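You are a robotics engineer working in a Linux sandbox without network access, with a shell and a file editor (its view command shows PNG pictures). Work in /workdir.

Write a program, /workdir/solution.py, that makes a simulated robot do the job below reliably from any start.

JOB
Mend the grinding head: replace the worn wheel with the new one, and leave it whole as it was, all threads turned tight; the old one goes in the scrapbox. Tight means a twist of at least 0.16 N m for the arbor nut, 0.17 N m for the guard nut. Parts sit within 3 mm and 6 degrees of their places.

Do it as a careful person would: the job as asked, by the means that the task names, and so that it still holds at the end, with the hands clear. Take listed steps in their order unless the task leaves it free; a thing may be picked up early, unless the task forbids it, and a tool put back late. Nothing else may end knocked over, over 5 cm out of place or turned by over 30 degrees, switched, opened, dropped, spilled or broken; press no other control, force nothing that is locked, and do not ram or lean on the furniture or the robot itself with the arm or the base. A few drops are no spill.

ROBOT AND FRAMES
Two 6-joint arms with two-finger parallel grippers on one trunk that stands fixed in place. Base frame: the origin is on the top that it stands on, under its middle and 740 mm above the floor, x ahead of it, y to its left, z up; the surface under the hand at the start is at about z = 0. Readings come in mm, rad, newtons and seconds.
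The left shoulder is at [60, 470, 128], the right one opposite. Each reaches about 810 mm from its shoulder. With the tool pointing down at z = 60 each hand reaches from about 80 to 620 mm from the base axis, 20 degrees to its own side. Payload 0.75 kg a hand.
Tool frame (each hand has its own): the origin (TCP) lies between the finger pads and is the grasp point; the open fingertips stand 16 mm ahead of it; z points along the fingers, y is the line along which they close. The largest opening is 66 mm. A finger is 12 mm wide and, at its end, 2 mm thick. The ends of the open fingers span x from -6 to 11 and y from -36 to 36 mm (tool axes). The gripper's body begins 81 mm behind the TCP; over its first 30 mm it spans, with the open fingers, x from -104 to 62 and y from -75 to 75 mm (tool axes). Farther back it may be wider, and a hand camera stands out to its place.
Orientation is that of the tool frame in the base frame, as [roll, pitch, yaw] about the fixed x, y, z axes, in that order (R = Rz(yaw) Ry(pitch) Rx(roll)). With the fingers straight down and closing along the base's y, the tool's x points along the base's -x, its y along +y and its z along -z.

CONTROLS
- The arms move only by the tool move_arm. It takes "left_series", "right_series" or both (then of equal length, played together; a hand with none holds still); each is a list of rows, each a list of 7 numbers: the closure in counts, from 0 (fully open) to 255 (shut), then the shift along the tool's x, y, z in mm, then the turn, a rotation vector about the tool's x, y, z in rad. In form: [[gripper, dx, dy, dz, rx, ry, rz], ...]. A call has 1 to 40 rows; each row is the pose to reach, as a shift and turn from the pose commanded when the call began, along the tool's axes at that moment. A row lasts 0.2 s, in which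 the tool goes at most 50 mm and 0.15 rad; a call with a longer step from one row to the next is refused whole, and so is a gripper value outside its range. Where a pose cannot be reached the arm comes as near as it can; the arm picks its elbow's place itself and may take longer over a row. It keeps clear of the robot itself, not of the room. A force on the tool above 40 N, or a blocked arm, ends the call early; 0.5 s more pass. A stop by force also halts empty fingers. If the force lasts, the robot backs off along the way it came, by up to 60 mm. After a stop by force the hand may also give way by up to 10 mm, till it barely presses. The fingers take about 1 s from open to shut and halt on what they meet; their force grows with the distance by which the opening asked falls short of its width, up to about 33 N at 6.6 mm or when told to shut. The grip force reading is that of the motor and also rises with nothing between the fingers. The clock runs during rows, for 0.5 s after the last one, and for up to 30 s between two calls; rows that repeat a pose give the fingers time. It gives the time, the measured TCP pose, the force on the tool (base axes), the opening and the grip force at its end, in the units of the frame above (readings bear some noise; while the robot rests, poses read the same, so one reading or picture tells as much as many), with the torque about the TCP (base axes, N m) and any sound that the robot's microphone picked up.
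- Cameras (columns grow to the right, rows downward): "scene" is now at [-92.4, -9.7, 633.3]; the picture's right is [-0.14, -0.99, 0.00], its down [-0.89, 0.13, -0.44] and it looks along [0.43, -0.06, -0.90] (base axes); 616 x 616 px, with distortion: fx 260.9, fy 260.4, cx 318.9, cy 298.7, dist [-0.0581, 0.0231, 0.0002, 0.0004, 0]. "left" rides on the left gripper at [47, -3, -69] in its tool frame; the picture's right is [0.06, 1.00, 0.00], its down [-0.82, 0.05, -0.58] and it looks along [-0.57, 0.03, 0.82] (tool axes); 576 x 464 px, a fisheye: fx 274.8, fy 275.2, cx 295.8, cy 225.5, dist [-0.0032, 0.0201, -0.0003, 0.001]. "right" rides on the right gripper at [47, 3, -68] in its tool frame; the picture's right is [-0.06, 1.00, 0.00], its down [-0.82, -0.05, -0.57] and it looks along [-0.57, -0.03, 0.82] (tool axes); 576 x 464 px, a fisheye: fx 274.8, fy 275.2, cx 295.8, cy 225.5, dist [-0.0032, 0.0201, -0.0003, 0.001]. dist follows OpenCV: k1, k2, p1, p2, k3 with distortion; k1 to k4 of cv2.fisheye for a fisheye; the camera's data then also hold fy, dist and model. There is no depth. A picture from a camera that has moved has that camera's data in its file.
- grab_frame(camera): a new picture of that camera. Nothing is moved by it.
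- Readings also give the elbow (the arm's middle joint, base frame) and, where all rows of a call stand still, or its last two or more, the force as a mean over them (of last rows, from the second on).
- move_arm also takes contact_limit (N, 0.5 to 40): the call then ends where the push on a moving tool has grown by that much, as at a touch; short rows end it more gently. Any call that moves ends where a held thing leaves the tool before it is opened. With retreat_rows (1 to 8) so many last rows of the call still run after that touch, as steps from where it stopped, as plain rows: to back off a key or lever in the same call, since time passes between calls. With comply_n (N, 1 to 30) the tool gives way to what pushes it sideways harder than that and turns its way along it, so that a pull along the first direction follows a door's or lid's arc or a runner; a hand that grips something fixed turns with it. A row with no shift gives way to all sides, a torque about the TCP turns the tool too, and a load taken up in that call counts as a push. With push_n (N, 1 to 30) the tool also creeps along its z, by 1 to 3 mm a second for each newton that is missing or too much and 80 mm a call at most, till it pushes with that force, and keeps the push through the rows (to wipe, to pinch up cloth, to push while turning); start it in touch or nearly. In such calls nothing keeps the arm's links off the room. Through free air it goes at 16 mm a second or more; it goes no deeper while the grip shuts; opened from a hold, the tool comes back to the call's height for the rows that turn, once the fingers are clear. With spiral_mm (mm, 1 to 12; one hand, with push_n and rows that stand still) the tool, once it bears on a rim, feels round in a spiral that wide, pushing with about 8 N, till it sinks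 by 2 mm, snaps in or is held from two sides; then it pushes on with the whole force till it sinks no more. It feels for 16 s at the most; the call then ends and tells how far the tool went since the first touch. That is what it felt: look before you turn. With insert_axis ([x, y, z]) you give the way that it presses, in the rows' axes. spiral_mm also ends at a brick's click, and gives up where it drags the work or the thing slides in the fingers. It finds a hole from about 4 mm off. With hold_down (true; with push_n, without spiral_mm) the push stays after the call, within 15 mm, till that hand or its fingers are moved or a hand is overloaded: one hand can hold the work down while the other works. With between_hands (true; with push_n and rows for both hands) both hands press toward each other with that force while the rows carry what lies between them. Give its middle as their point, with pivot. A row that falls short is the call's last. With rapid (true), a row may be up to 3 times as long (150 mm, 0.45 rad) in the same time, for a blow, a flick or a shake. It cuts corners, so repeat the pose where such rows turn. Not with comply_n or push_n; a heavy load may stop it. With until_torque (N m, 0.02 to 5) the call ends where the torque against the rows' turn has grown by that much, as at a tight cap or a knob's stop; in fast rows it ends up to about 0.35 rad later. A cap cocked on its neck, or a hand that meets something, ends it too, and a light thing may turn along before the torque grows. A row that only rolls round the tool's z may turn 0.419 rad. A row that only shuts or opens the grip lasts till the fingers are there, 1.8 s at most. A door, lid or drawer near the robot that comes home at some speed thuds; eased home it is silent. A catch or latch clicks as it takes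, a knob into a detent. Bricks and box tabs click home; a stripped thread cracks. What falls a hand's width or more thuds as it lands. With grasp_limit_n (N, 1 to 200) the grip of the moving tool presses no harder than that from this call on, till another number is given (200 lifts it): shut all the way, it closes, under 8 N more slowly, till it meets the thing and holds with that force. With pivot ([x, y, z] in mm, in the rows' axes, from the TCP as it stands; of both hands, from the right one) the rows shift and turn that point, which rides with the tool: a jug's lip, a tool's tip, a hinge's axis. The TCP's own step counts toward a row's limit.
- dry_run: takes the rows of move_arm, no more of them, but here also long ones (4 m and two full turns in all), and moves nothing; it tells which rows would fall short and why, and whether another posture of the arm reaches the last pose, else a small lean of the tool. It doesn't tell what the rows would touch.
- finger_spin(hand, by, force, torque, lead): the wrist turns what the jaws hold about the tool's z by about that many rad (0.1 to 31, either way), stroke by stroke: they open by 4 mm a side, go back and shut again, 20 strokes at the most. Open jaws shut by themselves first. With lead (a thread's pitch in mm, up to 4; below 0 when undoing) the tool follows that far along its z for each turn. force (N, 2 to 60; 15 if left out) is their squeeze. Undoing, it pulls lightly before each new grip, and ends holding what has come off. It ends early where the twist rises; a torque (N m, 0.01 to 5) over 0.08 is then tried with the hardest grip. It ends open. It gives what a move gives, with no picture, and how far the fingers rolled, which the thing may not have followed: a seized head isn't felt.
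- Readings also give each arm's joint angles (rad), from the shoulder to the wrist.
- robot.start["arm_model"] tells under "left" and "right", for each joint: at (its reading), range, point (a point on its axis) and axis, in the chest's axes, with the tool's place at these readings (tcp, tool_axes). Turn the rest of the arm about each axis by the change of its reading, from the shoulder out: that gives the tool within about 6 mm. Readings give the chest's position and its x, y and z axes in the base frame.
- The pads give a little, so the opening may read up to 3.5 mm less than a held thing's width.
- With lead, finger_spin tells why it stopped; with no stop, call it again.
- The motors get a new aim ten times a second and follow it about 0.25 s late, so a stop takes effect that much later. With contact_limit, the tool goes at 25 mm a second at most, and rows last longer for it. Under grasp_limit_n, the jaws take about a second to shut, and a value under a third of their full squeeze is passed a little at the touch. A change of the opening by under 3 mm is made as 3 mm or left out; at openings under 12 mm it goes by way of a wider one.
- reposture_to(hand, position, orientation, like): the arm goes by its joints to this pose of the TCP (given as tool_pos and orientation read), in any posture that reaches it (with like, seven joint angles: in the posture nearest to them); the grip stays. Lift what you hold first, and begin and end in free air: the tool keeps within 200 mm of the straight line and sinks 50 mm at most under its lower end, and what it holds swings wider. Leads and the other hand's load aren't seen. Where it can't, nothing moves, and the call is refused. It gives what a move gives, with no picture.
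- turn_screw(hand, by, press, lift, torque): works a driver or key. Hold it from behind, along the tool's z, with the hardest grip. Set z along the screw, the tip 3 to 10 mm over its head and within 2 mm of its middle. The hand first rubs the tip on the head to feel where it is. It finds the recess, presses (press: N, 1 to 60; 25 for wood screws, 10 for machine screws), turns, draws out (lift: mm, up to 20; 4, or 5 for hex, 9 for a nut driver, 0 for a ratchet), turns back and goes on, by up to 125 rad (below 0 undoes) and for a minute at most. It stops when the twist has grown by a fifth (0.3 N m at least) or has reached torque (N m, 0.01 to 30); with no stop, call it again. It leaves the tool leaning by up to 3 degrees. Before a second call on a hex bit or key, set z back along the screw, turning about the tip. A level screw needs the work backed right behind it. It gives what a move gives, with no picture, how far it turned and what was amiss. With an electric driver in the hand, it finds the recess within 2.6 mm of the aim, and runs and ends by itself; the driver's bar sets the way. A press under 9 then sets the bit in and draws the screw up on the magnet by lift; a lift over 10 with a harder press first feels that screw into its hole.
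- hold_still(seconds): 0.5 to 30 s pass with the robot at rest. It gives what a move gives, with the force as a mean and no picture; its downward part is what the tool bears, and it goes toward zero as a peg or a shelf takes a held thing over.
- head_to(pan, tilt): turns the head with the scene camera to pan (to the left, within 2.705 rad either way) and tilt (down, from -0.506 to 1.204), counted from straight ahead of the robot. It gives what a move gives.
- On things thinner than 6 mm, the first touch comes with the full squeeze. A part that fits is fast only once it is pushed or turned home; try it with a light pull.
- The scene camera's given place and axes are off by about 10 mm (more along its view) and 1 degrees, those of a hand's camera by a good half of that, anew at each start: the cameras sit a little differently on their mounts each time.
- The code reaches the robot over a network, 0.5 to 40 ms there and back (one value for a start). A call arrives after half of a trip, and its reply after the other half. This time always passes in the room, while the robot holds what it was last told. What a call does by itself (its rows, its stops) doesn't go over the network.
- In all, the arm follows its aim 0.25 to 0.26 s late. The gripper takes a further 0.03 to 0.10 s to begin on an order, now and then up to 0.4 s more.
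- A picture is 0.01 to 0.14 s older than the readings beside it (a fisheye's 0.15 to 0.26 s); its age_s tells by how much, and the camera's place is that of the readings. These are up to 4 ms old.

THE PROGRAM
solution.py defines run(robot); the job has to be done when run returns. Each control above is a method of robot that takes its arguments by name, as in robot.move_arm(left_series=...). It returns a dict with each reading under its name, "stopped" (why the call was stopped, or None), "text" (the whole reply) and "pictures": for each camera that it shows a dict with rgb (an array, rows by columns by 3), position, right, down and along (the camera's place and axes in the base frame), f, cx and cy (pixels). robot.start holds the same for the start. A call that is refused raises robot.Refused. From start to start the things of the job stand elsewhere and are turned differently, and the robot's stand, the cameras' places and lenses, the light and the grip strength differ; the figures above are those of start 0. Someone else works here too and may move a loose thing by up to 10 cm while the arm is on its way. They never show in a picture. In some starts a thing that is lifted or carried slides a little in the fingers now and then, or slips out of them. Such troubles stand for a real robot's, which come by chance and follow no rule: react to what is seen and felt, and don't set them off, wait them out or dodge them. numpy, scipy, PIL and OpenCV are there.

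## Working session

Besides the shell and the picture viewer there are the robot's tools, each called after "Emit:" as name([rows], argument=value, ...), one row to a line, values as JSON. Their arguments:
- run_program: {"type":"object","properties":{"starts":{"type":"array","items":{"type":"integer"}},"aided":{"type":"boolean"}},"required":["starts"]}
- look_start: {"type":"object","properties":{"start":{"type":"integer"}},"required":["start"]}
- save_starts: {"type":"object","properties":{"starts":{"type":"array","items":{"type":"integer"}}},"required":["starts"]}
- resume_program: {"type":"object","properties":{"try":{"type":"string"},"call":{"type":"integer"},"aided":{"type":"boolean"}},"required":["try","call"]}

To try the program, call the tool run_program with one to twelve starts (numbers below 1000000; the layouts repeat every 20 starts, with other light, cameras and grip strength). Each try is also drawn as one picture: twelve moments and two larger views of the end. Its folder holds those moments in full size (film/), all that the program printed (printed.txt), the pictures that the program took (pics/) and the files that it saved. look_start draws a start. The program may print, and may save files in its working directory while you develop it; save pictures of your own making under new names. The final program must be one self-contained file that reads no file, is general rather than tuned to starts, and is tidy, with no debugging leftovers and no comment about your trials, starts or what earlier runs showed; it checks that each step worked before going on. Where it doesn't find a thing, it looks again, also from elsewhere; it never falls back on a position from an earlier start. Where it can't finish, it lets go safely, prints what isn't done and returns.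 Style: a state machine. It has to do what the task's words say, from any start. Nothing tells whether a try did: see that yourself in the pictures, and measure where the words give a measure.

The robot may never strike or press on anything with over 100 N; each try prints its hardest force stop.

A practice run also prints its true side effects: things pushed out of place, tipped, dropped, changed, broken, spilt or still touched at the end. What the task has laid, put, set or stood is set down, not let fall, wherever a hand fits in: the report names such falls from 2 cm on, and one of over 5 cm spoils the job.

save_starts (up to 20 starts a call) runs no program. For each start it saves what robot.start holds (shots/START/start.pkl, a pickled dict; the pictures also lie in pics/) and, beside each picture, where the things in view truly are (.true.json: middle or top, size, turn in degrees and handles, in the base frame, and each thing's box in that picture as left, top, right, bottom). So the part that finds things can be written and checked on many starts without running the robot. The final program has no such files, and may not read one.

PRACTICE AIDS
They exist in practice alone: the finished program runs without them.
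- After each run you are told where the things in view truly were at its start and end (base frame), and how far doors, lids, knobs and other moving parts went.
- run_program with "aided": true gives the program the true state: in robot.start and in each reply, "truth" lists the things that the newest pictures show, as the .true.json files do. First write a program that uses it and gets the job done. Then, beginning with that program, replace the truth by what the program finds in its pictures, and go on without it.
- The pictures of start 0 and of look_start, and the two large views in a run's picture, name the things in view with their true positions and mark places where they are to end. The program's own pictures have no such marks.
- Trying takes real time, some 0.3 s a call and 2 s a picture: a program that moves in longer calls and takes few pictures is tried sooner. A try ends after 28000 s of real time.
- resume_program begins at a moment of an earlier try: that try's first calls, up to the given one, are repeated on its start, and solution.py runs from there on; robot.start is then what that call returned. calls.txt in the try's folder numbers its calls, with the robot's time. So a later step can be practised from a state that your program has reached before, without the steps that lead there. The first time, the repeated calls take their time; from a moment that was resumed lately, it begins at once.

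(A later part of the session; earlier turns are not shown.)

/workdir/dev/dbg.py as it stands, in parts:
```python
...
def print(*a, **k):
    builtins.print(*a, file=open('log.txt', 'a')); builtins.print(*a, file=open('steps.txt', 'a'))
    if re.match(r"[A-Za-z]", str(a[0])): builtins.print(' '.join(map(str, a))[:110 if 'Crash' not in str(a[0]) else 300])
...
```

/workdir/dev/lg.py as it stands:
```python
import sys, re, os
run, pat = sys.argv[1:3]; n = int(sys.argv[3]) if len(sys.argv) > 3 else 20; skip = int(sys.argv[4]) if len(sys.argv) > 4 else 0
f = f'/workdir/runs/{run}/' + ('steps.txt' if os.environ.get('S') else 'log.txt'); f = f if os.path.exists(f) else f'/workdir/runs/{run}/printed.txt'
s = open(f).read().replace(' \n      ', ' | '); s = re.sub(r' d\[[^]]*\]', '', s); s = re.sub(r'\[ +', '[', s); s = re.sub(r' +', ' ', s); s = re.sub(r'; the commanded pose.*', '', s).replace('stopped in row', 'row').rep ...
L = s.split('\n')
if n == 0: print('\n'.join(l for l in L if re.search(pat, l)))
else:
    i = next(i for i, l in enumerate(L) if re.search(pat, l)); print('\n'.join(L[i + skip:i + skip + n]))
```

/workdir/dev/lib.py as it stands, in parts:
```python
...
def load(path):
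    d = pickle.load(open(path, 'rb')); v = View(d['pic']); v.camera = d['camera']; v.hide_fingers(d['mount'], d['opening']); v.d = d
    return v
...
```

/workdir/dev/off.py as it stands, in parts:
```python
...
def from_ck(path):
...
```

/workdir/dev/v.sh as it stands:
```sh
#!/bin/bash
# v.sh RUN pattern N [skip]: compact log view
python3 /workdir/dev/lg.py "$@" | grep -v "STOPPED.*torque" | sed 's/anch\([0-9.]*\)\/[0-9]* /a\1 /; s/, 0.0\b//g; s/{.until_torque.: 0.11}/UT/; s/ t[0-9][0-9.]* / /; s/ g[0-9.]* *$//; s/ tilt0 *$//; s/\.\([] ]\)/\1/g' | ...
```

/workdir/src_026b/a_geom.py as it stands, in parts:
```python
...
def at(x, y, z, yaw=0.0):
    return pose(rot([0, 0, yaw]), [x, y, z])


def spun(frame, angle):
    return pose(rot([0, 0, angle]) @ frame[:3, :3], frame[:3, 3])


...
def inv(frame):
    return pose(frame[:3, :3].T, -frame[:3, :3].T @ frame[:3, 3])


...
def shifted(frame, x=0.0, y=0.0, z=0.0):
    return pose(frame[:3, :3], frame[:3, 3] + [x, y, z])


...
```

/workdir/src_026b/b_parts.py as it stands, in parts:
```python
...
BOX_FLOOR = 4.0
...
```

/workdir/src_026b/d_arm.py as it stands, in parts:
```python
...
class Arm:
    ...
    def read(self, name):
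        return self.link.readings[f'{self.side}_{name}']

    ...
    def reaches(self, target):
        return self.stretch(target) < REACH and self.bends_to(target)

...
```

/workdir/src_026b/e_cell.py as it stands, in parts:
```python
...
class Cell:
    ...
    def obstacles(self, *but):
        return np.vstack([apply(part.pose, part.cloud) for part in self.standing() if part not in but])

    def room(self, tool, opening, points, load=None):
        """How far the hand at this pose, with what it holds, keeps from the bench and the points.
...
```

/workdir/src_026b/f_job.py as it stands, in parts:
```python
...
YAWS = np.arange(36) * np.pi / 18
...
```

```bash
cd /workdir; grep -A22 "^ Traceback" runs/027_start5/log.txt | cut -c1-160; S=1 dev/v.sh 027_start9 'worn wheel in the' 30 | head -50; cat dev/off.py; diff <(grep -A6 "^SCRAPBOX" src_024/b_parts.py) <(grep -A6 "^SCRAPBOX" src/b_parts.py)
```

```text
 Traceback (most recent call last):
  File "solution.py", line 1884, in run
    try: job.run(state)
         ~~~~~~~^^^^^^^
  File "solution.py", line 1334, in run
    action(piece) if piece else action()
    ~~~~~~^^^^^^^
  File "solution.py", line 1881, in act
    return action(*a)
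  File "solution.py", line 1394, in scrap
    self.put(arm, self.hover_at(arm, cell.box, inside, 45))
                  ~~~~~~~~~~~~~^^^^^^^^^^^^^^^^^^^^^^^^^^^
  File "solution.py", line 1581, in hover_at
    self.bring(arm, holder.pose @ inside, height)
    ~~~~~~~~~~^^^^^^^^^^^^^^^^^^^^^^^^^^^^^^^^^^^
  File "solution.py", line 1919, in bring
    way = self.cell.route(arm, shifted(self.tool_at(arm, place, height), z=height))
                               ~~~~~~~^^^^^^^^^^^^^^^^^^^^^^^^^^^^^^^^^^^^^^^^^^^^
  File "solution.py", line 63, in shifted
    return pose(frame[:3, :3], frame[:3, 3] + [x, y, z])
                ~~~~~^^^^^^^^
TypeError: 'NoneType' object is not subscriptable

== worn wheel in the scrapbox c259 real864 cpu67
 grasp left h-50 lean-0 w-0.3 o66.0 room18
 c260 3r [0.0] -> L[116 79.8 36] w-1.52 tilt0.2 F[-0.7, 0.3, -2.4] M-0.05 o66.0
 c261 21r [0.0, 141.98, 7.53, -64.71, -0.02, 0.03, 1.58] -> L[3.2 -1.5 114.5] w-0.25 tilt0.2 F[-2.0, 4.6, -0.6] M-0.01 o66.0
 look33 c262 L[3.2 -1.3 115.2] yaw-50 tilt0.2 F[-2.0, 4.6, -0.6] o66.0 a0.79 | wowh 98/129 [-0.1 0 45.4] h0 t-0 te[0 0 -0.3]
 c263 2r [0.0, 2.87, -1.98, 4.8, 0.01] -> L[1.5 -2.6 114] w-0.25 tilt0.1 F[0.2, -1.4, 1.3] M-0.01 o66.0
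 c264 9r [0.0, 1.45, 1.56, 43.04, -0.0, -0.0] -> L[1.2 -2.2 71.5] w-0.25 tilt0.2 F[0.3, -0.7, 0.6] M0.02 o66.0
 look34 c265 L[1.1 -2.6 72.5] yaw-50 tilt0.4 F[0.3, -0.7, 0.6] o66.0 a0.79 | wowh 86/114 [-0.3 0.2 45.2] h-0 t-0 te[0.2 -0.2 -0.2]
 c266 3r [0.0, 0.56, 1.11, 8.36, -0.0, -0.0] -> L[0.5 -2 64.4] w-0.25 tilt0.1 F[1.0, -1.0, 1.9] M-0.02 o66.0
 c267 3r [255.0] -> L[1.2 -2.4 63.9] w-0.25 tilt0.3 F[0.7, -0.1, 3.1] M0.0 o54.9
 c268 10r [255.0, -4.06, -0.34, -69.31, 0.01, -0.05, -0.0] -> L[1.3 -1.9 110.3] w-0.25 tilt0.1 F[-0.2, 1.0, -2.3] M0.03 o54.9
 look35 c269 L[1.2 -1.8 109.8] yaw-50 tilt0.1 F[-0.2, 1.0, -2.3] o54.9 a0.85 | wowh 131/146 [2.7 0 17.6] h-0 te[0.4 -0.1 -1.1]
 c270 2r [255.0, -0.01, 0.01, -1.84, -0.0, -0.0] -> L[1 -1.5 111.6] w-0.25 tilt0.1 F[-0.1, -0.3, -3.7] M0.03 o54.9
 look36 c271 L[1.1 -1.5 111.4] yaw-50 tilt0.1 F[-0.1, -0.3, -3.7] o54.9 a0.86 | wowh 130/145 [2.7 0 17.6] h-0 te[0.5 -0.4 -0.8]
 c272 14r [255.0, 76.84, -89.23, 71.11, 0.03, 0.18] -> L[-110.6 -3.4 59.2] w-0.33 tilt1.1 F[0.5, -0.5, 1.7] M-0.01 o54.9
 look37 c273 L[-111 -3.3 59.2] yaw-60 tilt1.1 F[0.5, -0.5, 1.7] o54.9 a0.68 | newh 131/140 [49.7 -150.2 0] h-0 t-0 te[-0.7 0.2 0.2] tilt0 | wowh 126/147 [2.7 0 17.6] h-0 te[0.1 0.3 -0.6] tilt1 
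 c274 2r [255.0, 1.31, 0.14, -6.28, -0.0, -0.0] -> L[-112.1 -0.9 58.4] w-0.33 tilt0.6 F[0.1, -2.4, -0.5] M0.01 o54.9
 c275 2r [255.0, -3.16, 0.04, -8.91, 0.01, -0.03, -0.0] -> L[-112.4 -2.3 59.2] w-0.33 tilt1.0 F[1.7, -3.7, -0.5] M0.0 o54.9
 c276 2r [255.0, 3.29, 2.2, 20.32, -0.01, 0.03] -> L[-112.2 -2.4 52.9] w-0.33 tilt1.0 F[0.2, -0.3, 0.5] M0.04 o54.9
 c277 2r [255.0, -0.04, 0.66, 6.25, -0.0, -0.0, -0.0] -> L[-111.4 -2 47.3] w-0.33 tilt1.0 F[-0.3, -1.4, 0.2] M0.06 o54.9
 c278 2r [255.0, 0.61, -1.53, 5.63, -0.0, -0.0, -0.0] -> L[-111.3 -2.4 41.5] w-0.33 tilt1.0 F[0.3, -1.5, 1.0] M0.03 o54.9
 c279 2r [255.0, 0.29, -0.45, 5.75, -0.0, -0.0] -> L[-111 -2.8 35.7] w-0.33 tilt1.0 F[0.7, -1.0, 0.2] M0.04 o54.9
 c280 2r [255.0, 0.81, -0.71, 6.06, -0.0] -> L[-112.2 -1.8 29.6] w-0.33 tilt1.0 F[0.7, -0.9, 0.1] M-0.02 o54.9
 c281 2r [255.0, -0.68, 1.19, 4.8, -0.0] -> L[-112.2 -2.3 25] w-0.33 tilt1.0 F[0.3, -0.5, 1.0] M-0.02 o54.9
 c282 2r [255.0, -0.12, 0.66, 3.13, -0.0] -> L[-112.1 -2.6 22.1] w-0.33 tilt1.0 F[0.3, -1.0, -0.7] M0.0 o54.9
 c283 2r [255.0, -0.04, 0.65, 2.03, -0.0] -> L[-111.3 -2.3 20.7] w-0.33 tilt1.0 F[0.4, -1.0, 0.8] M0.02 o54.9
 c284 2r [255.0, 0.17, -0.49, 1.61] -> L[-111.4 -1.7 18.2] w-0.33 tilt0.8 F[-0.1, -0.5, 1.8] M0.05 o54.9
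 c285 2r [255.0, 0.02, -0.15, 2.14, -0.0, -0.0] -> L[-111.5 -1.8 18] w-0.33 tilt0.9 F[-1.1, 0.6, 4.9] M-0.02 o54.9
 c286 2r [255.0, 0.08, -1.04, 1.5, -0.0, -0.0, -0.0] -> L[-111.5 -1.9 17.9] w-0.33 tilt1.0 F[-0.3, 2.2, 12.3] M0.08 o54.9
 c287 2r [255.0, 0.19, 0.19, -2.74, -0.0, -0.0] -> L[-111.5 -1.9 17.9] w-0.33 tilt1.0 F[-0.7, -0.4, 8.9] M0.02 o54.9
"""offline cell from a checkpoint"""
import glob, pickle, sys, time
exec(''.join(open(f).read() for f in sorted(glob.glob('/workdir/src/[a-z]_*.py'))))
np.set_printoptions(precision=2, suppress=True, linewidth=200)
class Fake:
    Refused = KeyError
    def __init__(s, start): s.start = start
def from_ck(path):
    d = pickle.load(open(path, 'rb')); st = pickle.load(open('/workdir/shots/0/start.pkl', 'rb')); st['arm_model'] = d['arm_model']; st.update(d.get('readings', {}))
    job = Job(Fake(st)); c = job.cell; c.base = d['base']
    for a, k in zip(c.arms, d['arms']):
        a.__dict__.update(k); a.load = None if k['load'] is None else c.parts[k['load']]
        if 'readings' not in d: a.joints = (lambda j: lambda: j)(a.seen_at.copy())
    for p, k in zip(c.parts, d['parts']): p.__dict__.update(k); p.holder = c.arms[k['holder'] - 1] if k['holder'] else None
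    return job, c

def from_look(path):
    """a cell whose next look gives the saved picture"""
    d = pickle.load(open(path, 'rb')); st = pickle.load(open('/workdir/shots/0/start.pkl', 'rb'))
    robot = Fake(st); robot.grab_frame = lambda camera: {'pictures': {camera: d['pic']}}
    job = Job(robot); c = job.cell; c.base = d['base']; arm = c.arms[d['side'] == 'right']
    st[arm.side + '_opening'] = d['opening']; arm.mount = d['mount']; arm.corrected = True
    arm.pose = lambda: d['guess'] @ inv(d['mount']); arm.camera_spread = lambda: d['spread']; arm.learn = lambda fit: None
    for p in c.parts:
        p.seated = p.name in d['seated']; p.lost = p.name not in d['poses']
        if p.name in d['poses']: p.pose = d['poses'][p.name]
        if p.name == d['held']: p.holder, arm.load, p.gripped = arm, p, d['gripped']; p.pose = inv(d['tool']) @ p.pose
    part = next((p for p in c.parts if p.name in d['sought']), None)
    return d, c, arm, part
1,5c1,6
< SCRAPBOX = [Block('red', [-60, -60, 0], [60, 60, BOX_FLOOR]),
<             *[Block('red', [x - 2, -60, 0], [x + 2, 60, 35]) for x in (-58, 58)],
<             *[Block('red', [-60, y - 2, 0], [60, y + 2, 35]) for y in (-58, 58)],
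<             *[Block('unknown', [x - 0.2, -45, 0], [x + 0.2, 45, 30]) for x in (-60.2, 60.2)],
<             *[Block('unknown', [-45, y - 0.2, 0], [45, y + 0.2, 30]) for y in (-60.2, 60.2)]]
---
> SCRAPBOX = [Block('red', [-59, -59, 0], [59, 59, BOX_FLOOR]),
>             *[Block('red', [x - 1.5, -59, 0], [x + 1.5, 59, 34]) for x in (-57.5, 57.5)],
>             *[Block('red', [-59, y - 1.5, 0], [59, y + 1.5, 34]) for y in (-57.5, 57.5)],
>             *[Round('unknown', 4.5, 0, 35, x, y) for x in (-56, 56) for y in (-56, 56)],
>             *[Block('unknown', [x - 0.2, -45, 0], [x + 0.2, 45, 30]) for x in (-59.2, 59.2)],
>             *[Block('unknown', [-45, y - 0.2, 0], [45, y + 0.2, 30]) for y in (-59.2, 59.2)]]
7d7
<          *[Round('unknown', 2.5, BOARD_TOP, 18, -76, y) for y in (26, 76)]]
```

```bash
cd /workdir; ls runs/027_start9/ck*; cat > dev/t28.py <<'E'
exec(open('/workdir/dev/off.py').read())
f = sorted(glob.glob('/workdir/runs/027_start9/ck*.pkl'), key=lambda s: int(s.split('ck')[-1][:-4]))[-1]
job, c = from_ck(f)
arm = c.worn_wheel.holder; print(f, arm.side, c.box.pose, c.worn_wheel.pose)
place = c.box.pose @ at(0, 0, BOX_FLOOR); pts = c.obstacles()
for yaw in YAWS[:18]:
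    tool = spun(place, yaw) @ inv(arm.load.pose)
    way = [shifted(tool, z=z) for z in (2.5, 22, 45)]
    print(round(np.degrees(yaw)), [arm.reaches(w) for w in way], [round(c.room(w, 64, pts), 1) for w in way], tool[:3, 3])
E
python3 dev/t28.py; grep recognise runs/027_start9/log.txt
```

```text
runs/027_start9/ck0.pkl
runs/027_start9/ck139.pkl
runs/027_start9/ck178.pkl
runs/027_start9/ck228.pkl
runs/027_start9/ck259.pkl
runs/027_start9/ck310.pkl
runs/027_start9/ck311.pkl
runs/027_start9/ck312.pkl
runs/027_start9/ck7.pkl
runs/027_start9/ck77.pkl
/workdir/runs/027_start9/ck312.pkl right [[   0.95   -0.3    -0.   -117.26]
 [   0.3     0.95   -0.   -243.22]
 [   0.      0.      1.     -0.  ]
 [   0.      0.      0.      1.  ]] [[-1.    0.   -0.02  1.47]
 [ 0.    1.   -0.    0.03]
 [ 0.02 -0.   -1.   21.63]
 [ 0.    0.    0.    1.  ]]
0 [np.True_, np.True_, np.True_] [np.float64(1.9), np.float64(13.0), np.float64(77.8)] [-116.37 -242.91   25.66]
10 [np.True_, np.True_, np.True_] [np.float64(0.4), np.float64(10.1), np.float64(58.8)] [-116.44 -242.76   25.66]
20 [np.True_, np.True_, np.True_] [np.float64(-0.1), np.float64(11.0), np.float64(68.1)] [-116.53 -242.63   25.66]
30 [np.True_, np.True_, np.True_] [np.float64(0.3), np.float64(11.4), np.float64(76.1)] [-116.65 -242.51   25.66]
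40 [np.True_, np.True_, np.True_] [np.float64(1.5), np.float64(12.5), np.float64(78.0)] [-116.78 -242.41   25.66]
50 [np.True_, np.True_, np.True_] [np.float64(1.6), np.float64(12.5), np.float64(73.6)] [-116.93 -242.34   25.66]
60 [np.True_, np.True_, np.True_] [np.float64(0.4), np.float64(11.4), np.float64(63.2)] [-117.09 -242.3    25.66]
70 [np.True_, np.True_, np.True_] [np.float64(-0.1), np.float64(11.0), np.float64(63.4)] [-117.25 -242.28   25.66]
80 [np.True_, np.True_, np.True_] [np.float64(0.4), np.float64(10.1), np.float64(60.7)] [-117.41 -242.29   25.66]
90 [np.True_, np.True_, np.True_] [np.float64(2.0), np.float64(13.0), np.float64(52.9)] [-117.57 -242.33   25.66]
100 [np.True_, np.True_, np.True_] [np.float64(0.4), np.float64(10.1), np.float64(65.1)] [-117.72 -242.4    25.66]
110 [np.True_, np.True_, np.True_] [np.float64(-0.1), np.float64(11.0), np.float64(71.9)] [-117.86 -242.49   25.66]
120 [np.True_, np.True_, np.True_] [np.float64(0.4), np.float64(11.4), np.float64(72.2)] [-117.98 -242.61   25.66]
130 [np.True_, np.True_, np.True_] [np.float64(1.5), np.float64(12.5), np.float64(65.8)] [-118.07 -242.74   25.66]
140 [np.True_, np.True_, np.True_] [np.float64(1.6), np.float64(12.5), np.float64(53.4)] [-118.14 -242.89   25.66]
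150 [np.True_, np.True_, np.True_] [np.float64(0.4), np.float64(11.4), np.float64(60.4)] [-118.19 -243.05   25.66]
160 [np.True_, np.True_, np.True_] [np.float64(-0.1), np.float64(11.0), np.float64(75.0)] [-118.2  -243.21   25.66]
170 [np.True_, np.True_, np.True_] [np.float64(0.4), np.float64(10.1), np.float64(79.2)] [-118.19 -243.38   25.66]
  recognise leaflet True [221.2 -74.7   0.    1.9  26.9  -7.7] 
  recognise board True [ 49.4 252.2  -0.   -0.   -0.    0.2]  true-est[ 0.6 -2.2  0. ] tilt0
  recognise scrapbox True [-117.3 -243.2   -0.     0.    -0.    17.3]  true-est[-1.7 -1.8  0.5] tilt0
  recognise new wheel True [  50.6 -149.1   -0.     0.     0.    -0. ]  true-est[-1.6 -0.9  0.2] tilt0
```

```bash
cd /workdir; S=1 W=230 dev/v.sh 027_start19 ' DROP' 60
```

```text
 DROP arbor nut carry at [16.5 2.2 113.1] c221
arbor nut off: let fall (carry)
 c222 6r [108.0, -0.8, 1.38, -44.52, 0.01, 0.04, -0.0] -> L[17.9 1.4 160.6] w-2.70 tilt0.2 F[0.3, -1.0, -1.8] M-0.02 o38.2
== arbor nut off c222 real689 cpu57
 c223 18r [0.0, -1.93, 2.29, -11.87, -0.0, -0.01, 1.62] -> L[18.1 3.3 176.9] w-1.09 tilt0.1 F[2.2, -3.1, -0.5] M0.02 o65.9
 look26 c224 L[17.8 3.2 176.9] yaw0 tilt0.2 F[2.2, -3.1, -0.5] o65.9 a0.81 | arnu 75/130 [55.5 124.8 22.2] h180 te[-2.2 -1.9 -0.2] tilt90 
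 c225 14r [0.0, 72.91, 129.98, 105.75, -0.04, 0.02, -0.0] -> L[-61.5 123.7 83.3] w-1.12 tilt0.0 F[0.6, 0.4, 1.9] M-0.06 o65.9
 look27 c226 L[-61.8 123.8 83.5] yaw-1 tilt0.2 F[0.6, 0.4, 1.9] o65.9 a0.77 | arnu 79/128 [45.8 132 23.8] h-52 te[-1 -4.9 -1.8] tilt90 
 c227 13r [0.0, -60.26, 91.34, -8.96, -0.0, -0.03, 0.99] -> L[-10.1 219.9 83.8] w0.22 tilt0.2 F[2.0, -2.8, -0.9] M0.03 o65.9
 look28 c228 L[-9.5 219.9 83.7] yaw-57 tilt0.3 F[2.0, -2.8, -0.9] o65.9 a0.74 | arnu 75/112 [43.2 115.3 16.6] h68 te[1.5 -0.4 -1.5] tilt90 
 c229 29r [0.0, -196.81, 54.5, 8.32, 0.02, -0.0, 2.49] -> L[152.5 90.2 85.7] w2.75 tilt0.1 F[0.7, -1.1, 1.4] M0.03 o65.9
 look29 c230 L[152.5 90.3 85.5] yaw160 tilt0.2 F[0.7, -1.1, 1.4] o65.9 a0.34 | arnu 47/89 [43.9 114.3 13.9] h64 te[0.3 0.8 1.1] tilt90 
 Examined True [49.4 125.5 13.9] h64 te[0.3 0.8 1.1] tilt90
 grasp left h64 lean-0 w-2.0 o46 room-1
 c231 3r [77.0] -> L[152.3 90.6 84] w2.75 tilt0.3 F[-0.5, -0.1, 0.4] M-0.01 o46.1
 c232 40r [77.0, -18.99, 15.4, -13.9, 0.01, 0.04, 1.9] -> L[128.7 83.9 81.4] w-1.68 tilt0.1 F[2.4, -1.7, -0.8] M-0.01 o46.1
 c233 12r [77.0, 7.65, 94.15, 40.08, -0.04, -0.01, -0.22] -> L[50.8 129 58.8] w-1.96 tilt0.2 F[0.4, -1.3, 1.5] M-0.05 o46.1
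 look30 c234 L[50.8 128.5 58.9] yaw64 tilt0.3 F[0.4, -1.3, 1.5] o46.1 a0.48 | arnu 63/128 [43.7 113.9 13.1] h63 te[0.3 1.3 1.4] tilt90 
 c235 2r [77.0, 3.59, -3.91, -2.34, 0.01, 0.03] -> L[50.4 127 57.7] w-1.95 tilt0.1 F[-1.2, 2.1, -0.2] M0.01 o46.1
 c236 6r [77.0, -2.32, 3.87, 33.2, -0.01, -0.01] -> L[49.6 125.1 26.8] w-1.94 tilt0.1 F[0.8, -0.5, 5.0] M0.02 o46.1
 look31 c237 L[49.8 125 26.8] yaw62 tilt0.1 F[0.8, -0.5, 5.0] o46.1 a0.49 | arnu 69/134 [44.1 113.7 14.2] h66 te[0.3 1.4 -0.2] tilt90 
 c238 2r [77.0, -1.79, 0.66, 5.59, -0.0, -0.06] -> L[50.7 126 26.7] w-1.99 tilt0.4 F[-1.1, 1.6, 20.2] M-0.14 o46.6
 c239 2r [77.0, -0.64, 0.89, 3.98, -0.01, -0.0, -0.01] -> L[50.9 126 26.7] w-1.99 tilt0.5 F[-3.3, 3.6, 23.9] M-0.16 o46.7
 c240 2r [77.0, -0.62, 1.1, 3.98, -0.01, -0.0, -0.0] -> L[51 126.1 26.5] w-1.99 tilt0.5 F[-3.5, 4.8, 31.9] M-0.19 o47.0
 c241 2r [77.0, 0.04, 1.5, 3.86, -0.01, -0.01] -> L[50.9 126 26.9] w-1.99 tilt0.6 F[-2.6, 1.5, 8.7] M0.02 o46.6
 STOPPED 241 row 2 (left hand): the force on the tool passed its limit at 44 N (the readings are from after the stop)
arbor nut off: the left arm was stopped: row 2 (left hand): the force on the tool passed its limit at 44 N (the readings are from after the stop)
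 c242 8r [77.0, 4.15, -6.16, -56.49, 0.04, 0.02] -> L[53.4 123.9 73.2] w-2.00 tilt1.7 F[0.2, -0.5, -1.8] M0.01 o46.1
== arbor nut off c242 real806 cpu85
 grasp left h66 lean-0 w-2.0 o46 room-1
 c243 3r [77.0] -> L[53.7 123.6 74.1] w-2.00 tilt1.8 F[1.3, -1.4, -1.7] M0.0 o46.1
 c244 4r [77.0, -2.83, 7.24, 22.37, -0.05, -0.02, 0.01] -> L[51.7 123.9 66.8] w-1.99 tilt1.2 F[-0.5, 0.8, 0.2] M-0.03 o46.1
 look32 c245 L[51.8 123.9 66.6] yaw65 tilt1.2 F[-0.5, 0.8, 0.2] o46.1 a0.53 | arnu 61/130 [43.3 113.6 14.6] h62 te[0.7 0.7 -0.3] tilt90 
 c246 3r [77.0, -2.31, 3.75, 6.44, -0.02, -0.01, 0.05] -> L[50.5 126.5 59.5] w-1.94 tilt0.0 F[-0.3, 0.3, 1.3] M-0.01 o46.1
 c247 6r [77.0, 0.48, -0.32, 30.47, -0.01] -> L[49.9 127 28] w-1.94 tilt0.3 F[0.9, -0.1, 1.1] M0.0 o46.1
 look33 c248 L[50 127.1 28.1] yaw63 tilt0.4 F[0.9, -0.1, 1.1] o46.1 a0.52 | arnu 65/134 [44.5 113.4 13.8] h66 te[-0.1 0.7 0.2] tilt90 
 c249 2r [77.0, -0.44, -0.24, 7.82, -0.0, -0.06] -> L[50.6 127.7 26.6] w-1.98 tilt0.2 F[-1.7, 6.3, 23.0] M-0.32 o47.0
 c250 2r [77.0, 1.08, -0.24, 4.48, -0.02] -> L[50.9 127.5 26.6] w-1.98 tilt0.2 F[-4.4, 11.7, 32.6] M-0.42 o47.7
 c251 2r [77.0, 0.99, 0.16, 4.4, -0.0, -0.01] -> L[50.9 127.4 26.8] w-1.99 tilt0.3 F[-1.9, 0.9, 5.5] M-0.01 o46.4
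 STOPPED 251 row 2 (left hand): the force on the tool passed its limit at 46 N (the readings are from after the stop)
arbor nut off: the left arm was stopped: row 2 (left hand): the force on the tool passed its limit at 46 N (the readings are from after the stop)
 c252 8r [77.0, 4.15, -5.75, -56.44, 0.04, 0.02] -> L[53.1 125.5 72.6] w-1.99 tilt1.3 F[0.0, -0.5, -2.6] M0.0 o46.1
== arbor nut off c252 real827 cpu88
 grasp left h66 lean-0 w-2.0 o46 room-1
 c253 3r [77.0] -> L[53.4 125 73.4] w-1.99 tilt1.4 F[0.7, -2.5] M0.01 o46.1
 c254 4r [77.0, -1.32, 6.09, 22.86, -0.04, -0.02, -0.01] -> L[52.5 124.6 65] w-2.00 tilt1.1 F[0.2, -0.3, 0.7] M-0.01 o46.1
 look34 c255 L[52.3 124.5 64.8] yaw66 tilt1.1 F[0.2, -0.3, 0.7] o46.1 a0.49 | arnu 65/128 [43.3 113.6 11.8] h67 te[-0.7 0.4 2.8] tilt90 
 c256 3r [77.0, -1.42, 3.28, 7.99, -0.01, -0.01, -0.02] -> L[49.2 126.3 57.2] w-2.02 tilt0.1 F[0.2, -0.2, 2.0] M-0.01 o46.1
 c257 7r [77.0, -2.18, -0.16, 30.78, -0.0, -0.0, -0.01] -> L[49.1 126.3 26.7] w-2.02 tilt0.1 F[-0.2, -0.3, 1.4] M0.0 o46.1
 look35 c258 L[49.2 126.5 26.7] yaw67 tilt0.1 F[-0.2, -0.3, 1.4] o46.1 a0.45 | arnu 73/136 [43.5 112.8 14] h69 te[-0.6 1.1 0.1] tilt90 
 c259 2r [77.0, 1.31, 1.15, 4.99, -0.0, -0.02] -> L[49.6 126.9 26.4] w-2.04 tilt0.3 F[-0.6, 2.1, 20.7] M-0.18 o46.6
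 c260 2r [77.0, 0.87, 0.58, 4.1, -0.01, -0.01] -> L[49.7 126.9 26.4] w-2.04 tilt0.4 F[-2.7, 7.5, 24.5] M-0.22 o46.7
 c261 2r [77.0, 1.22, -0.23, 3.48, -0.0, -0.0, -0.0] -> L[50.1 126.8 26.3] w-2.05 tilt0.5 F[-5.4, 10.3, 34.0] M-0.24 o47.4
 c262 2r [77.0, 2.17, -1.3, 2.38, -0.0, -0.0, -0.0] -> L[49.7 126.7 26.6] w-2.05 tilt0.5 F[-2.0, 1.7, 7.2] M-0.03 o46.6
 STOPPED 262 row 2 (left hand): the force on the tool passed its limit at 40 N (the readings are from after the stop)
arbor nut off: the left arm was stopped: row 2 (left hand): the force on the tool passed its limit at 40 N (the readings are from after the stop)
 c263 8r [77.0, 4.58, -5.68, -56.41, 0.04, 0.03] -> L[52.8 124.1 72.8] w-2.05 tilt1.9 F[-0.7, 1.0, -1.2] M-0.03 o46.1
== arbor nut off c263 real849 cpu91
 grasp left h69 lean-0 w-2.1 o46 room-2
 c264 3r [77.0] -> L[53.1 123.7 74.2] w-2.05 tilt2.0 F[0.6, -1.1, -1.6] M-0.03 o46.1
```

```bash
cd /workdir; S=1 W=200 dev/v.sh 027_start11 ' DROP' 34; echo; S=1 W=200 dev/v.sh 027_start2 'not where it was' 1; grep -B12 "not where it was set down" runs/027_start2/log.txt | cut -c1-220
```

```text
 DROP left guard nut lift at [0.6 74.1 127.2] c53
left guard nut off: let fall (lift)
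 c54 4r [130.0, 0.51, 1.04, -13.24, -0.0] -> L[1.2 73.4 159.2] w-2.74 tilt0.4 F[0.4, 0.9, -2.2] M-0.01 o32.3
== left guard nut off c54 real353 cpu30
 c55 19r [0.0, -2.82, 2.05, -12.02, -0.01, 1.66] -> L[-0.1 73.9 175.7] w-1.09 tilt0.2 F[1.5, -2.2, -1.2] M0.03 o66.1
 look5 c56 L[0.1 74.3 175.5] yaw1 tilt0.2 F[1.5, -2.2, -1.2] o66.1 a0.80 | legunu 64/66 [0.2 74.1 115.8] h0 t-0 te[-0.2 -0.1 1]
 c57 3r [99.0] -> L[0.4 75.3 177.9] w-1.09 tilt0.3 F[0.5, -3.2, 1.0] M-0.05 o39.9
 c58 39r [99.0, -1.47, 0.64, 36.7, -0.03, -0.03, -2.44] -> L[-0.8 74.3 153.9] w2.75 tilt0.4 F[-0.4, 1.9] M-0.01 o39.9
 look6 c59 L[-0.9 74.1 153.4] yaw140 tilt0.6 F[-0.4, 1.9] o39.9 a0.76 | legunu 62/74 [0 74 115.5] h-0 t-0 te[0 0 1.4]
 c60 5r [99.0, 1.3, -1.96, 17.96, -0.0, 0.01, -0.02] -> L[0.2 73 133.9] w2.75 tilt0.3 F[0.3, 0.2, 1.0] M-0.03 o39.9
 look7 c61 L[0 72.8 134.3] yaw140 tilt0.3 F[0.3, 0.2, 1.0] o39.9 a0.71 | legunu 52/72 [-0.4 73.9 115.5] h-0 t-0 te[0.4 0.1 1.3]
 c62 2r [99.0, -0.96, -0.24, -12.73, -0.01, 0.03, -0.0] -> L[-0.4 74.3 133.2] w2.75 tilt0.2 F[1.9, -3.8, 0.6] M-0.03 o39.9
 c63 2r [99.0, 1.82, 0.6, 6.33, -0.02, -0.0] -> L[-0.1 75.7 133.4] w2.75 tilt0.1 F[-0.9, 2.1, -0.6] M-0.02 o39.9
 c64 2r [99.0, 1.09, 1.17, 3.06, 0.01, -0.01, 0.01] -> L[0.4 73.7 134.1] w2.75 tilt0.1 F[-1.5, 3.5, -1.6] M0.03 o39.9
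 c65 3r [255.0] -> L[0.1 73.4 133.7] w2.75 tilt0.3 F[-2.0, 3.1, 0.2] M0.08 o22.8
 c66 16r [255.0, -0.88, -5.5] -> L[17.9 86.1 134.2] w0.54 tilt2.3 F[1.4, -1.6, 0.8] M0.04 o0.0
 STOPPED 66 row 7 (left hand): the held thing left the tool
left guard nut off: the left arm was stopped: row 7 (left hand): the held thing left the tool
 c67 3r [216.0] -> L[22.4 88.3 134.7] w0.55 tilt2.5 F[2.9, 0.6, -0.1] M0.01 o9.5
 c68 6r [216.0, -0.33, 2.46, -46.54, -0.03, -0.04] -> L[21.6 87.4 169.2] w0.55 tilt2.4 F[0.3, -0.3, -2.4] M0.03 o9.9
== left guard nut off c68 real407 cpu45
 c69 3r [99.0] -> L[21.7 87.4 169.9] w0.55 tilt2.4 F[0.0, -0.2, -2.2] M-0.01 o39.9
 c70 24r [99.0, -11.52, -21.97, 25.23, 0.03, -0.05, 2.26] -> L[0.4 73 163.7] w2.76 tilt1.2 F[-0.7, -0.4, 1.9] M-0.02 o39.9
 look8 c71 L[0.5 72.8 163.5] yaw140 tilt1.2 F[-0.7, -0.4, 1.9] o39.9 a0.76 | legunu 64/71 [-0.4 73.9 114.6] h-0 t-0 te[0.4 0.1 1.2]
 c72 3r [99.0, -1.03, -1.48, 8.89, -0.02, -0.01] -> L[-1.2 73.7 153.7] w2.75 tilt0.0 F[-0.7, 0.3, 1.5] M-0.02 o39.9
 c73 5r [99.0, 1.07, -3.23, 19.02, -0.0] -> L[0.1 74.5 134.4] w2.75 tilt0.2 F[0.8, -0.2, 1.1] M-0.01 o39.9
 look9 c74 L[0 74.8 134.5] yaw140 tilt0.1 F[0.8, -0.2, 1.1] o39.9 a0.69 | legunu 49/75 [-0.4 73.9 115.3] h-0 t-0 te[0.4 0.1 0.6]
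 c75 2r [99.0, 3.01, 2.52, -2.22, -0.0, 0.01, -0.0] -> L[1 74.3 133.5] w2.75 tilt0.3 F[-1.2, 3.1, -0.6] M-0.01 o39.9
 c76 2r [99.0, -3.47, 0.39, -8.27, -0.01, 0.01, 0.01] -> L[0.6 74 133.7] w2.75 tilt0.2 F[1.1, -2.4, 0.3] M0.0 o39.9
 c77 2r [99.0, -0.32, 0.13, -3.6, -0.01, 0.01, -0.0] -> L[-0.6 73.9 135.1] w2.75 tilt0.1 F[1.8, -3.9, 0.4] M0.01 o39.9
 c78 2r [99.0, 0.9, -1.87, 8.43, 0.01, -0.02, -0.0] -> L[0 74.4 134.7] w2.75 tilt0.2 F[-0.5, -1.7, 0.7] M0.0 o39.9
 c79 3r [255.0] -> L[0 73.8 134.7] w2.75 tilt0.4 F[0.4, -4.1, 2.2] M0.0 o22.8
 c80 16r [255.0, -0.88, -5.5] -> L[0.2 74.2 135.1] w-2.74 tilt0.4 F[-1.0, 0.6] M-0.01 o22.8
 c81 16r [126.0, 5.49] -> L[0.9 74.6 134.4] w2.74 tilt0.3 F[-0.9, 1.7, -0.2] M0.0 o33.8

right guard nut off: the right guard nut is not where it was set down
  look11 c84 R[ -0.9 -74.8 132.6] yaw-89 tilt0.3 F[1.7, 4.3, 1.5] o39.9 d[ 0.  -0.3 -0.1  0.   0.   0. ] anch0.74/113 
      rigunu 33/56 [ -0.1 -74.  110.1] h-0 t-0 true-est[ 0.1  0.  -0.3] tilt0 
  look12 c120 R[  0.3 -73.7 150.9] yaw-134 tilt0.5 F[0.0, 0.4, -2.1] o22.8 d[-0.7 -1.2  1.  -0.2  0.1 -0.2] anch0.77/208 
      rigunu 29/46 [ 0.2 -0.1 21.5] h-0 t-0 true-est[0.6 0.4 2.4] tilt1 
  look13 c122 R[  0.4 -73.3 153.9] yaw-134 tilt0.5 F[-0.6, -0.8, -3.7] o22.8 d[-0.2 -0.4  0.1 -0.1  0.1 -0. ] anch0.72/210 
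      rigunu 28/45 [ 0.2 -0.1 21.5] h0 t-0 true-est[0.5 0.  2.4] tilt1 
  look14 c124 R[  37.4 -181.6   60. ] yaw-150 tilt0.4 F[1.1, 0.4, 1.1] o22.8 d[ 0.   0.3  0.4 -0.1  0.1 -0. ] anch0.59/147 
      newh 93/111 [-122.1   -4.    -0. ] h-0 t-0 true-est[-0.9 -0.   0.2] tilt0 
      rigunu 29/34 [ 1.6 -0.  22.5] h0 t7 true-est[0.  0.2 2.4] tilt1 
  lower over -0.8 52.9:2 46.9:2 40.7:0 34.5:2 30.2:1 26.3:-0 23.5:1 21.7:10 21.7:8 R[  37.9 -180.3   21.7] yaw-150 tilt6.6 F[1.9, 0.9, 8.0] o22.8
  look15 c137 R[  37.8 -180.7   41.2] yaw-150 tilt7.1 F[-0.2, 0.7, -2.9] o32.7 d[ 0.4 -0.7  0.3 -0.1 -0.   0.1] anch0.52/122 
      rigunu 30/75 [  37.  -180.8    0. ] h-150 t0 true-est[ 0.  -0.2  0.8] tilt0 NOT OK
right guard nut off: the right guard nut is not where it was set down
```

```bash
cd /workdir; grep -B14 -A3 "row 1 steps" runs/027_start2/steps.txt | cut -c1-220; echo; grep -B12 -A8 "finds no free way" runs/027_start0/log.txt | cut -c1-220
```

```text
== worn wheel in the scrapbox c377 t712.8 real1136 cpu131
worn wheel in the scrapbox: there is no room for the hand to set the worn wheel down
    c378 t714.0 2r [255.0, 0.0, 0.0, 0.0, 0.0, 0.0, 0.0]  -> R[114.3 -58.5 142.2] w0.30 tilt0.2 F[2.7, 3.8, 0.6] M-0.01 o55.2 g32.6 
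== worn wheel in the scrapbox c378 t714.0 real1137 cpu132
worn wheel in the scrapbox: there is no room for the hand to set the worn wheel down
    c379 t715.1 2r [255.0, 0.0, 0.0, 0.0, 0.0, 0.0, 0.0]  -> R[114.1 -58.5 142.1] w0.30 tilt0.2 F[2.2, 3.7, 0.8] M-0.02 o55.2 g32.2 
    c380 t722.4 22r [255.0, 13.31, -79.63, 95.46, -0.01, 0.02, -1.73]  -> R[ 154.4 -119.7   53.2] w-1.57 tilt0.6 F[1.7, 2.1, 1.9] M-0.02 o55.2 g0.0 
  look58 c381 R[ 154.2 -119.6   53.1] yaw140 tilt0.6 F[1.7, 2.1, 1.9] o55.2 d[-0.1  0.1  0.2  0.  -0.  -0.1] anch0.37/362 
      newh 47/76 [-123.7   -3.9   -0. ] h-0 t-0 true-est[ 0.7 -0.1  0.2] tilt0 
      wowh 12/149 [ 2.1 -0.  17.8] h-0 t0 true-est[ -0.7   0.8 -35.3] tilt0 
    c382 t724.9 2r [255.0, -1.0, -3.0, 0.22, 0.01, 0.0, -0.0]  -> R[ 154.  -120.    50.5] w-1.57 tilt0.8 F[-1.2, 0.8, -0.2] M0.03 o0.0 g25.4 
   STOPPED 382 stopped in row 1 (right hand): the held thing left the tool; the commanded pose is now the measured one
the worn wheel slipped out of the fingers
    c383 t726.3 4r [12.0, -2.58, -3.63, 5.41, -0.01, 0.01, -0.0]  -> L[-24.1 319.  218.5] w-0.48 tilt0.6 F[0.7, -0.4, 1.1] M0.03 o62.7 g0.1 
row 1 steps farther than a row can; nothing moved
Not done: worn wheel in the scrapbox, new wheel on, flange on, arbor nut on, guard on, right guard nut on, left guard nut on, right guard nut tightened again, left guard nut tightened again, hands clear
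END c383 real1159

 Examined True [65.  13.4 11.4] h176 t137 true-est[-0.6  0.7  0.9] tilt145
  grasp left h176 lean-0 w2.2 o46 room-3
  look34 c261 L[63.4 12.6 53.7] yaw176 tilt0.2 F[0.5, -1.3, 2.1] o45.8 d[ 0.2 -0.4  0.3 -0.1 -0.  -0. ] anch0.68/325 
      arnu 82/114 [73.  14.  22.9] h180 t147 true-est[-1.2  0.  -0.6] tilt145 
  look35 c265 L[64.8 14.3 26.3] yaw-180 tilt0.3 F[0.2, -0.8, 1.9] o45.8 d[ 0.1  0.4 -0.3 -0.   0.  -0. ] anch0.62/251 
      arnu 68/106 [73.  14.  22.8] h179 t144 true-est[-0.8 -0.1 -0.8] tilt145 
  look36 c272 L[63.8 15.1 56.4] yaw179 tilt0.4 F[0.4, 0.3, -2.8] o29.0 d[ 0.2 -0.9  0.6  0.1 -0.  -0. ] anch0.68/293 
      arnu 57/79 [ 8.8 -0.2 -3.3] h0 t143 true-est[-0.4 -0.3 -0.7] tilt145 
  look37 c274 L[85.  23.7 59.6] yaw180 tilt39.7 F[-0.5, 0.8, -0.2] o28.6 d[-0.6 -0.7 -0.3 -0.  -0.1 -0.1] anch0.38/244 
      newh 0/0 [-122.1  -72.7   -0. ] h-0 t-0 true-est[ 0.1 -0.3  0.2] tilt0 
      arnu 58/78 [ 9.2 -0.2 -3.2] h-0 t144 true-est[-1.7 -0.9 -0.1] tilt105 NOT OK
  lower over -0.7 57.0:0 50.9:0 45.3:0 37.2:-0 32.8:0 26.1:1 22.4:-1 21.3:5 21.2:10 21.2:7 L[84.  25.2 21.2] yaw180 tilt40.6 F[4.6, -2.8, 7.2] o28.5
arbor nut off: the left hand finds no free way
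== arbor nut off c288 t599.1 real997 cpu101
  look38 c291 L[ 92.5  25.1 180.8] yaw-0 tilt0.5 F[-2.2, 3.2, -1.1] o65.9 d[ 0.   0.6 -0.1  0.1 -0.   0. ] anch0.48/256 
      arnu 66/73 [110.2  18.8  -0. ] h-0 t-0 true-est[-0.2  0.2 -0.7] tilt0 
  look39 c293 L[80.9 17.8 50.5] yaw0 tilt0.2 F[1.3, 0.2, 1.2] o65.9 d[-0.2 -0.2 -0.8  0.   0.   0. ] anch0.62/134 
      arnu 1/63 [110.2  18.8  -0. ] h-0 t-0 true-est[-22.2 -65.8  -0.7] tilt0 NOT OK
  look40 c296 R[148.  -85.8  77.5] yaw109 tilt0.4 F[5.6, 7.1, 1.6] o65.4 d[ 0.  -0.1 -0.1 -0.   0.  -0. ] anch0.37/191 
      arnu 12/95 [110.2  18.8  -0. ] h-0 t-0 true-est[-22.2 -65.8  -0.7] tilt0 NOT OK
  look41 c299 L[120.9  45.6  47.3] yaw-109 tilt0.3 F[0.9, -0.3, 1.8] o65.9 d[ 0.4 -0.2  0.1 -0.1  0.2 -0. ] anch0.31/245 
```

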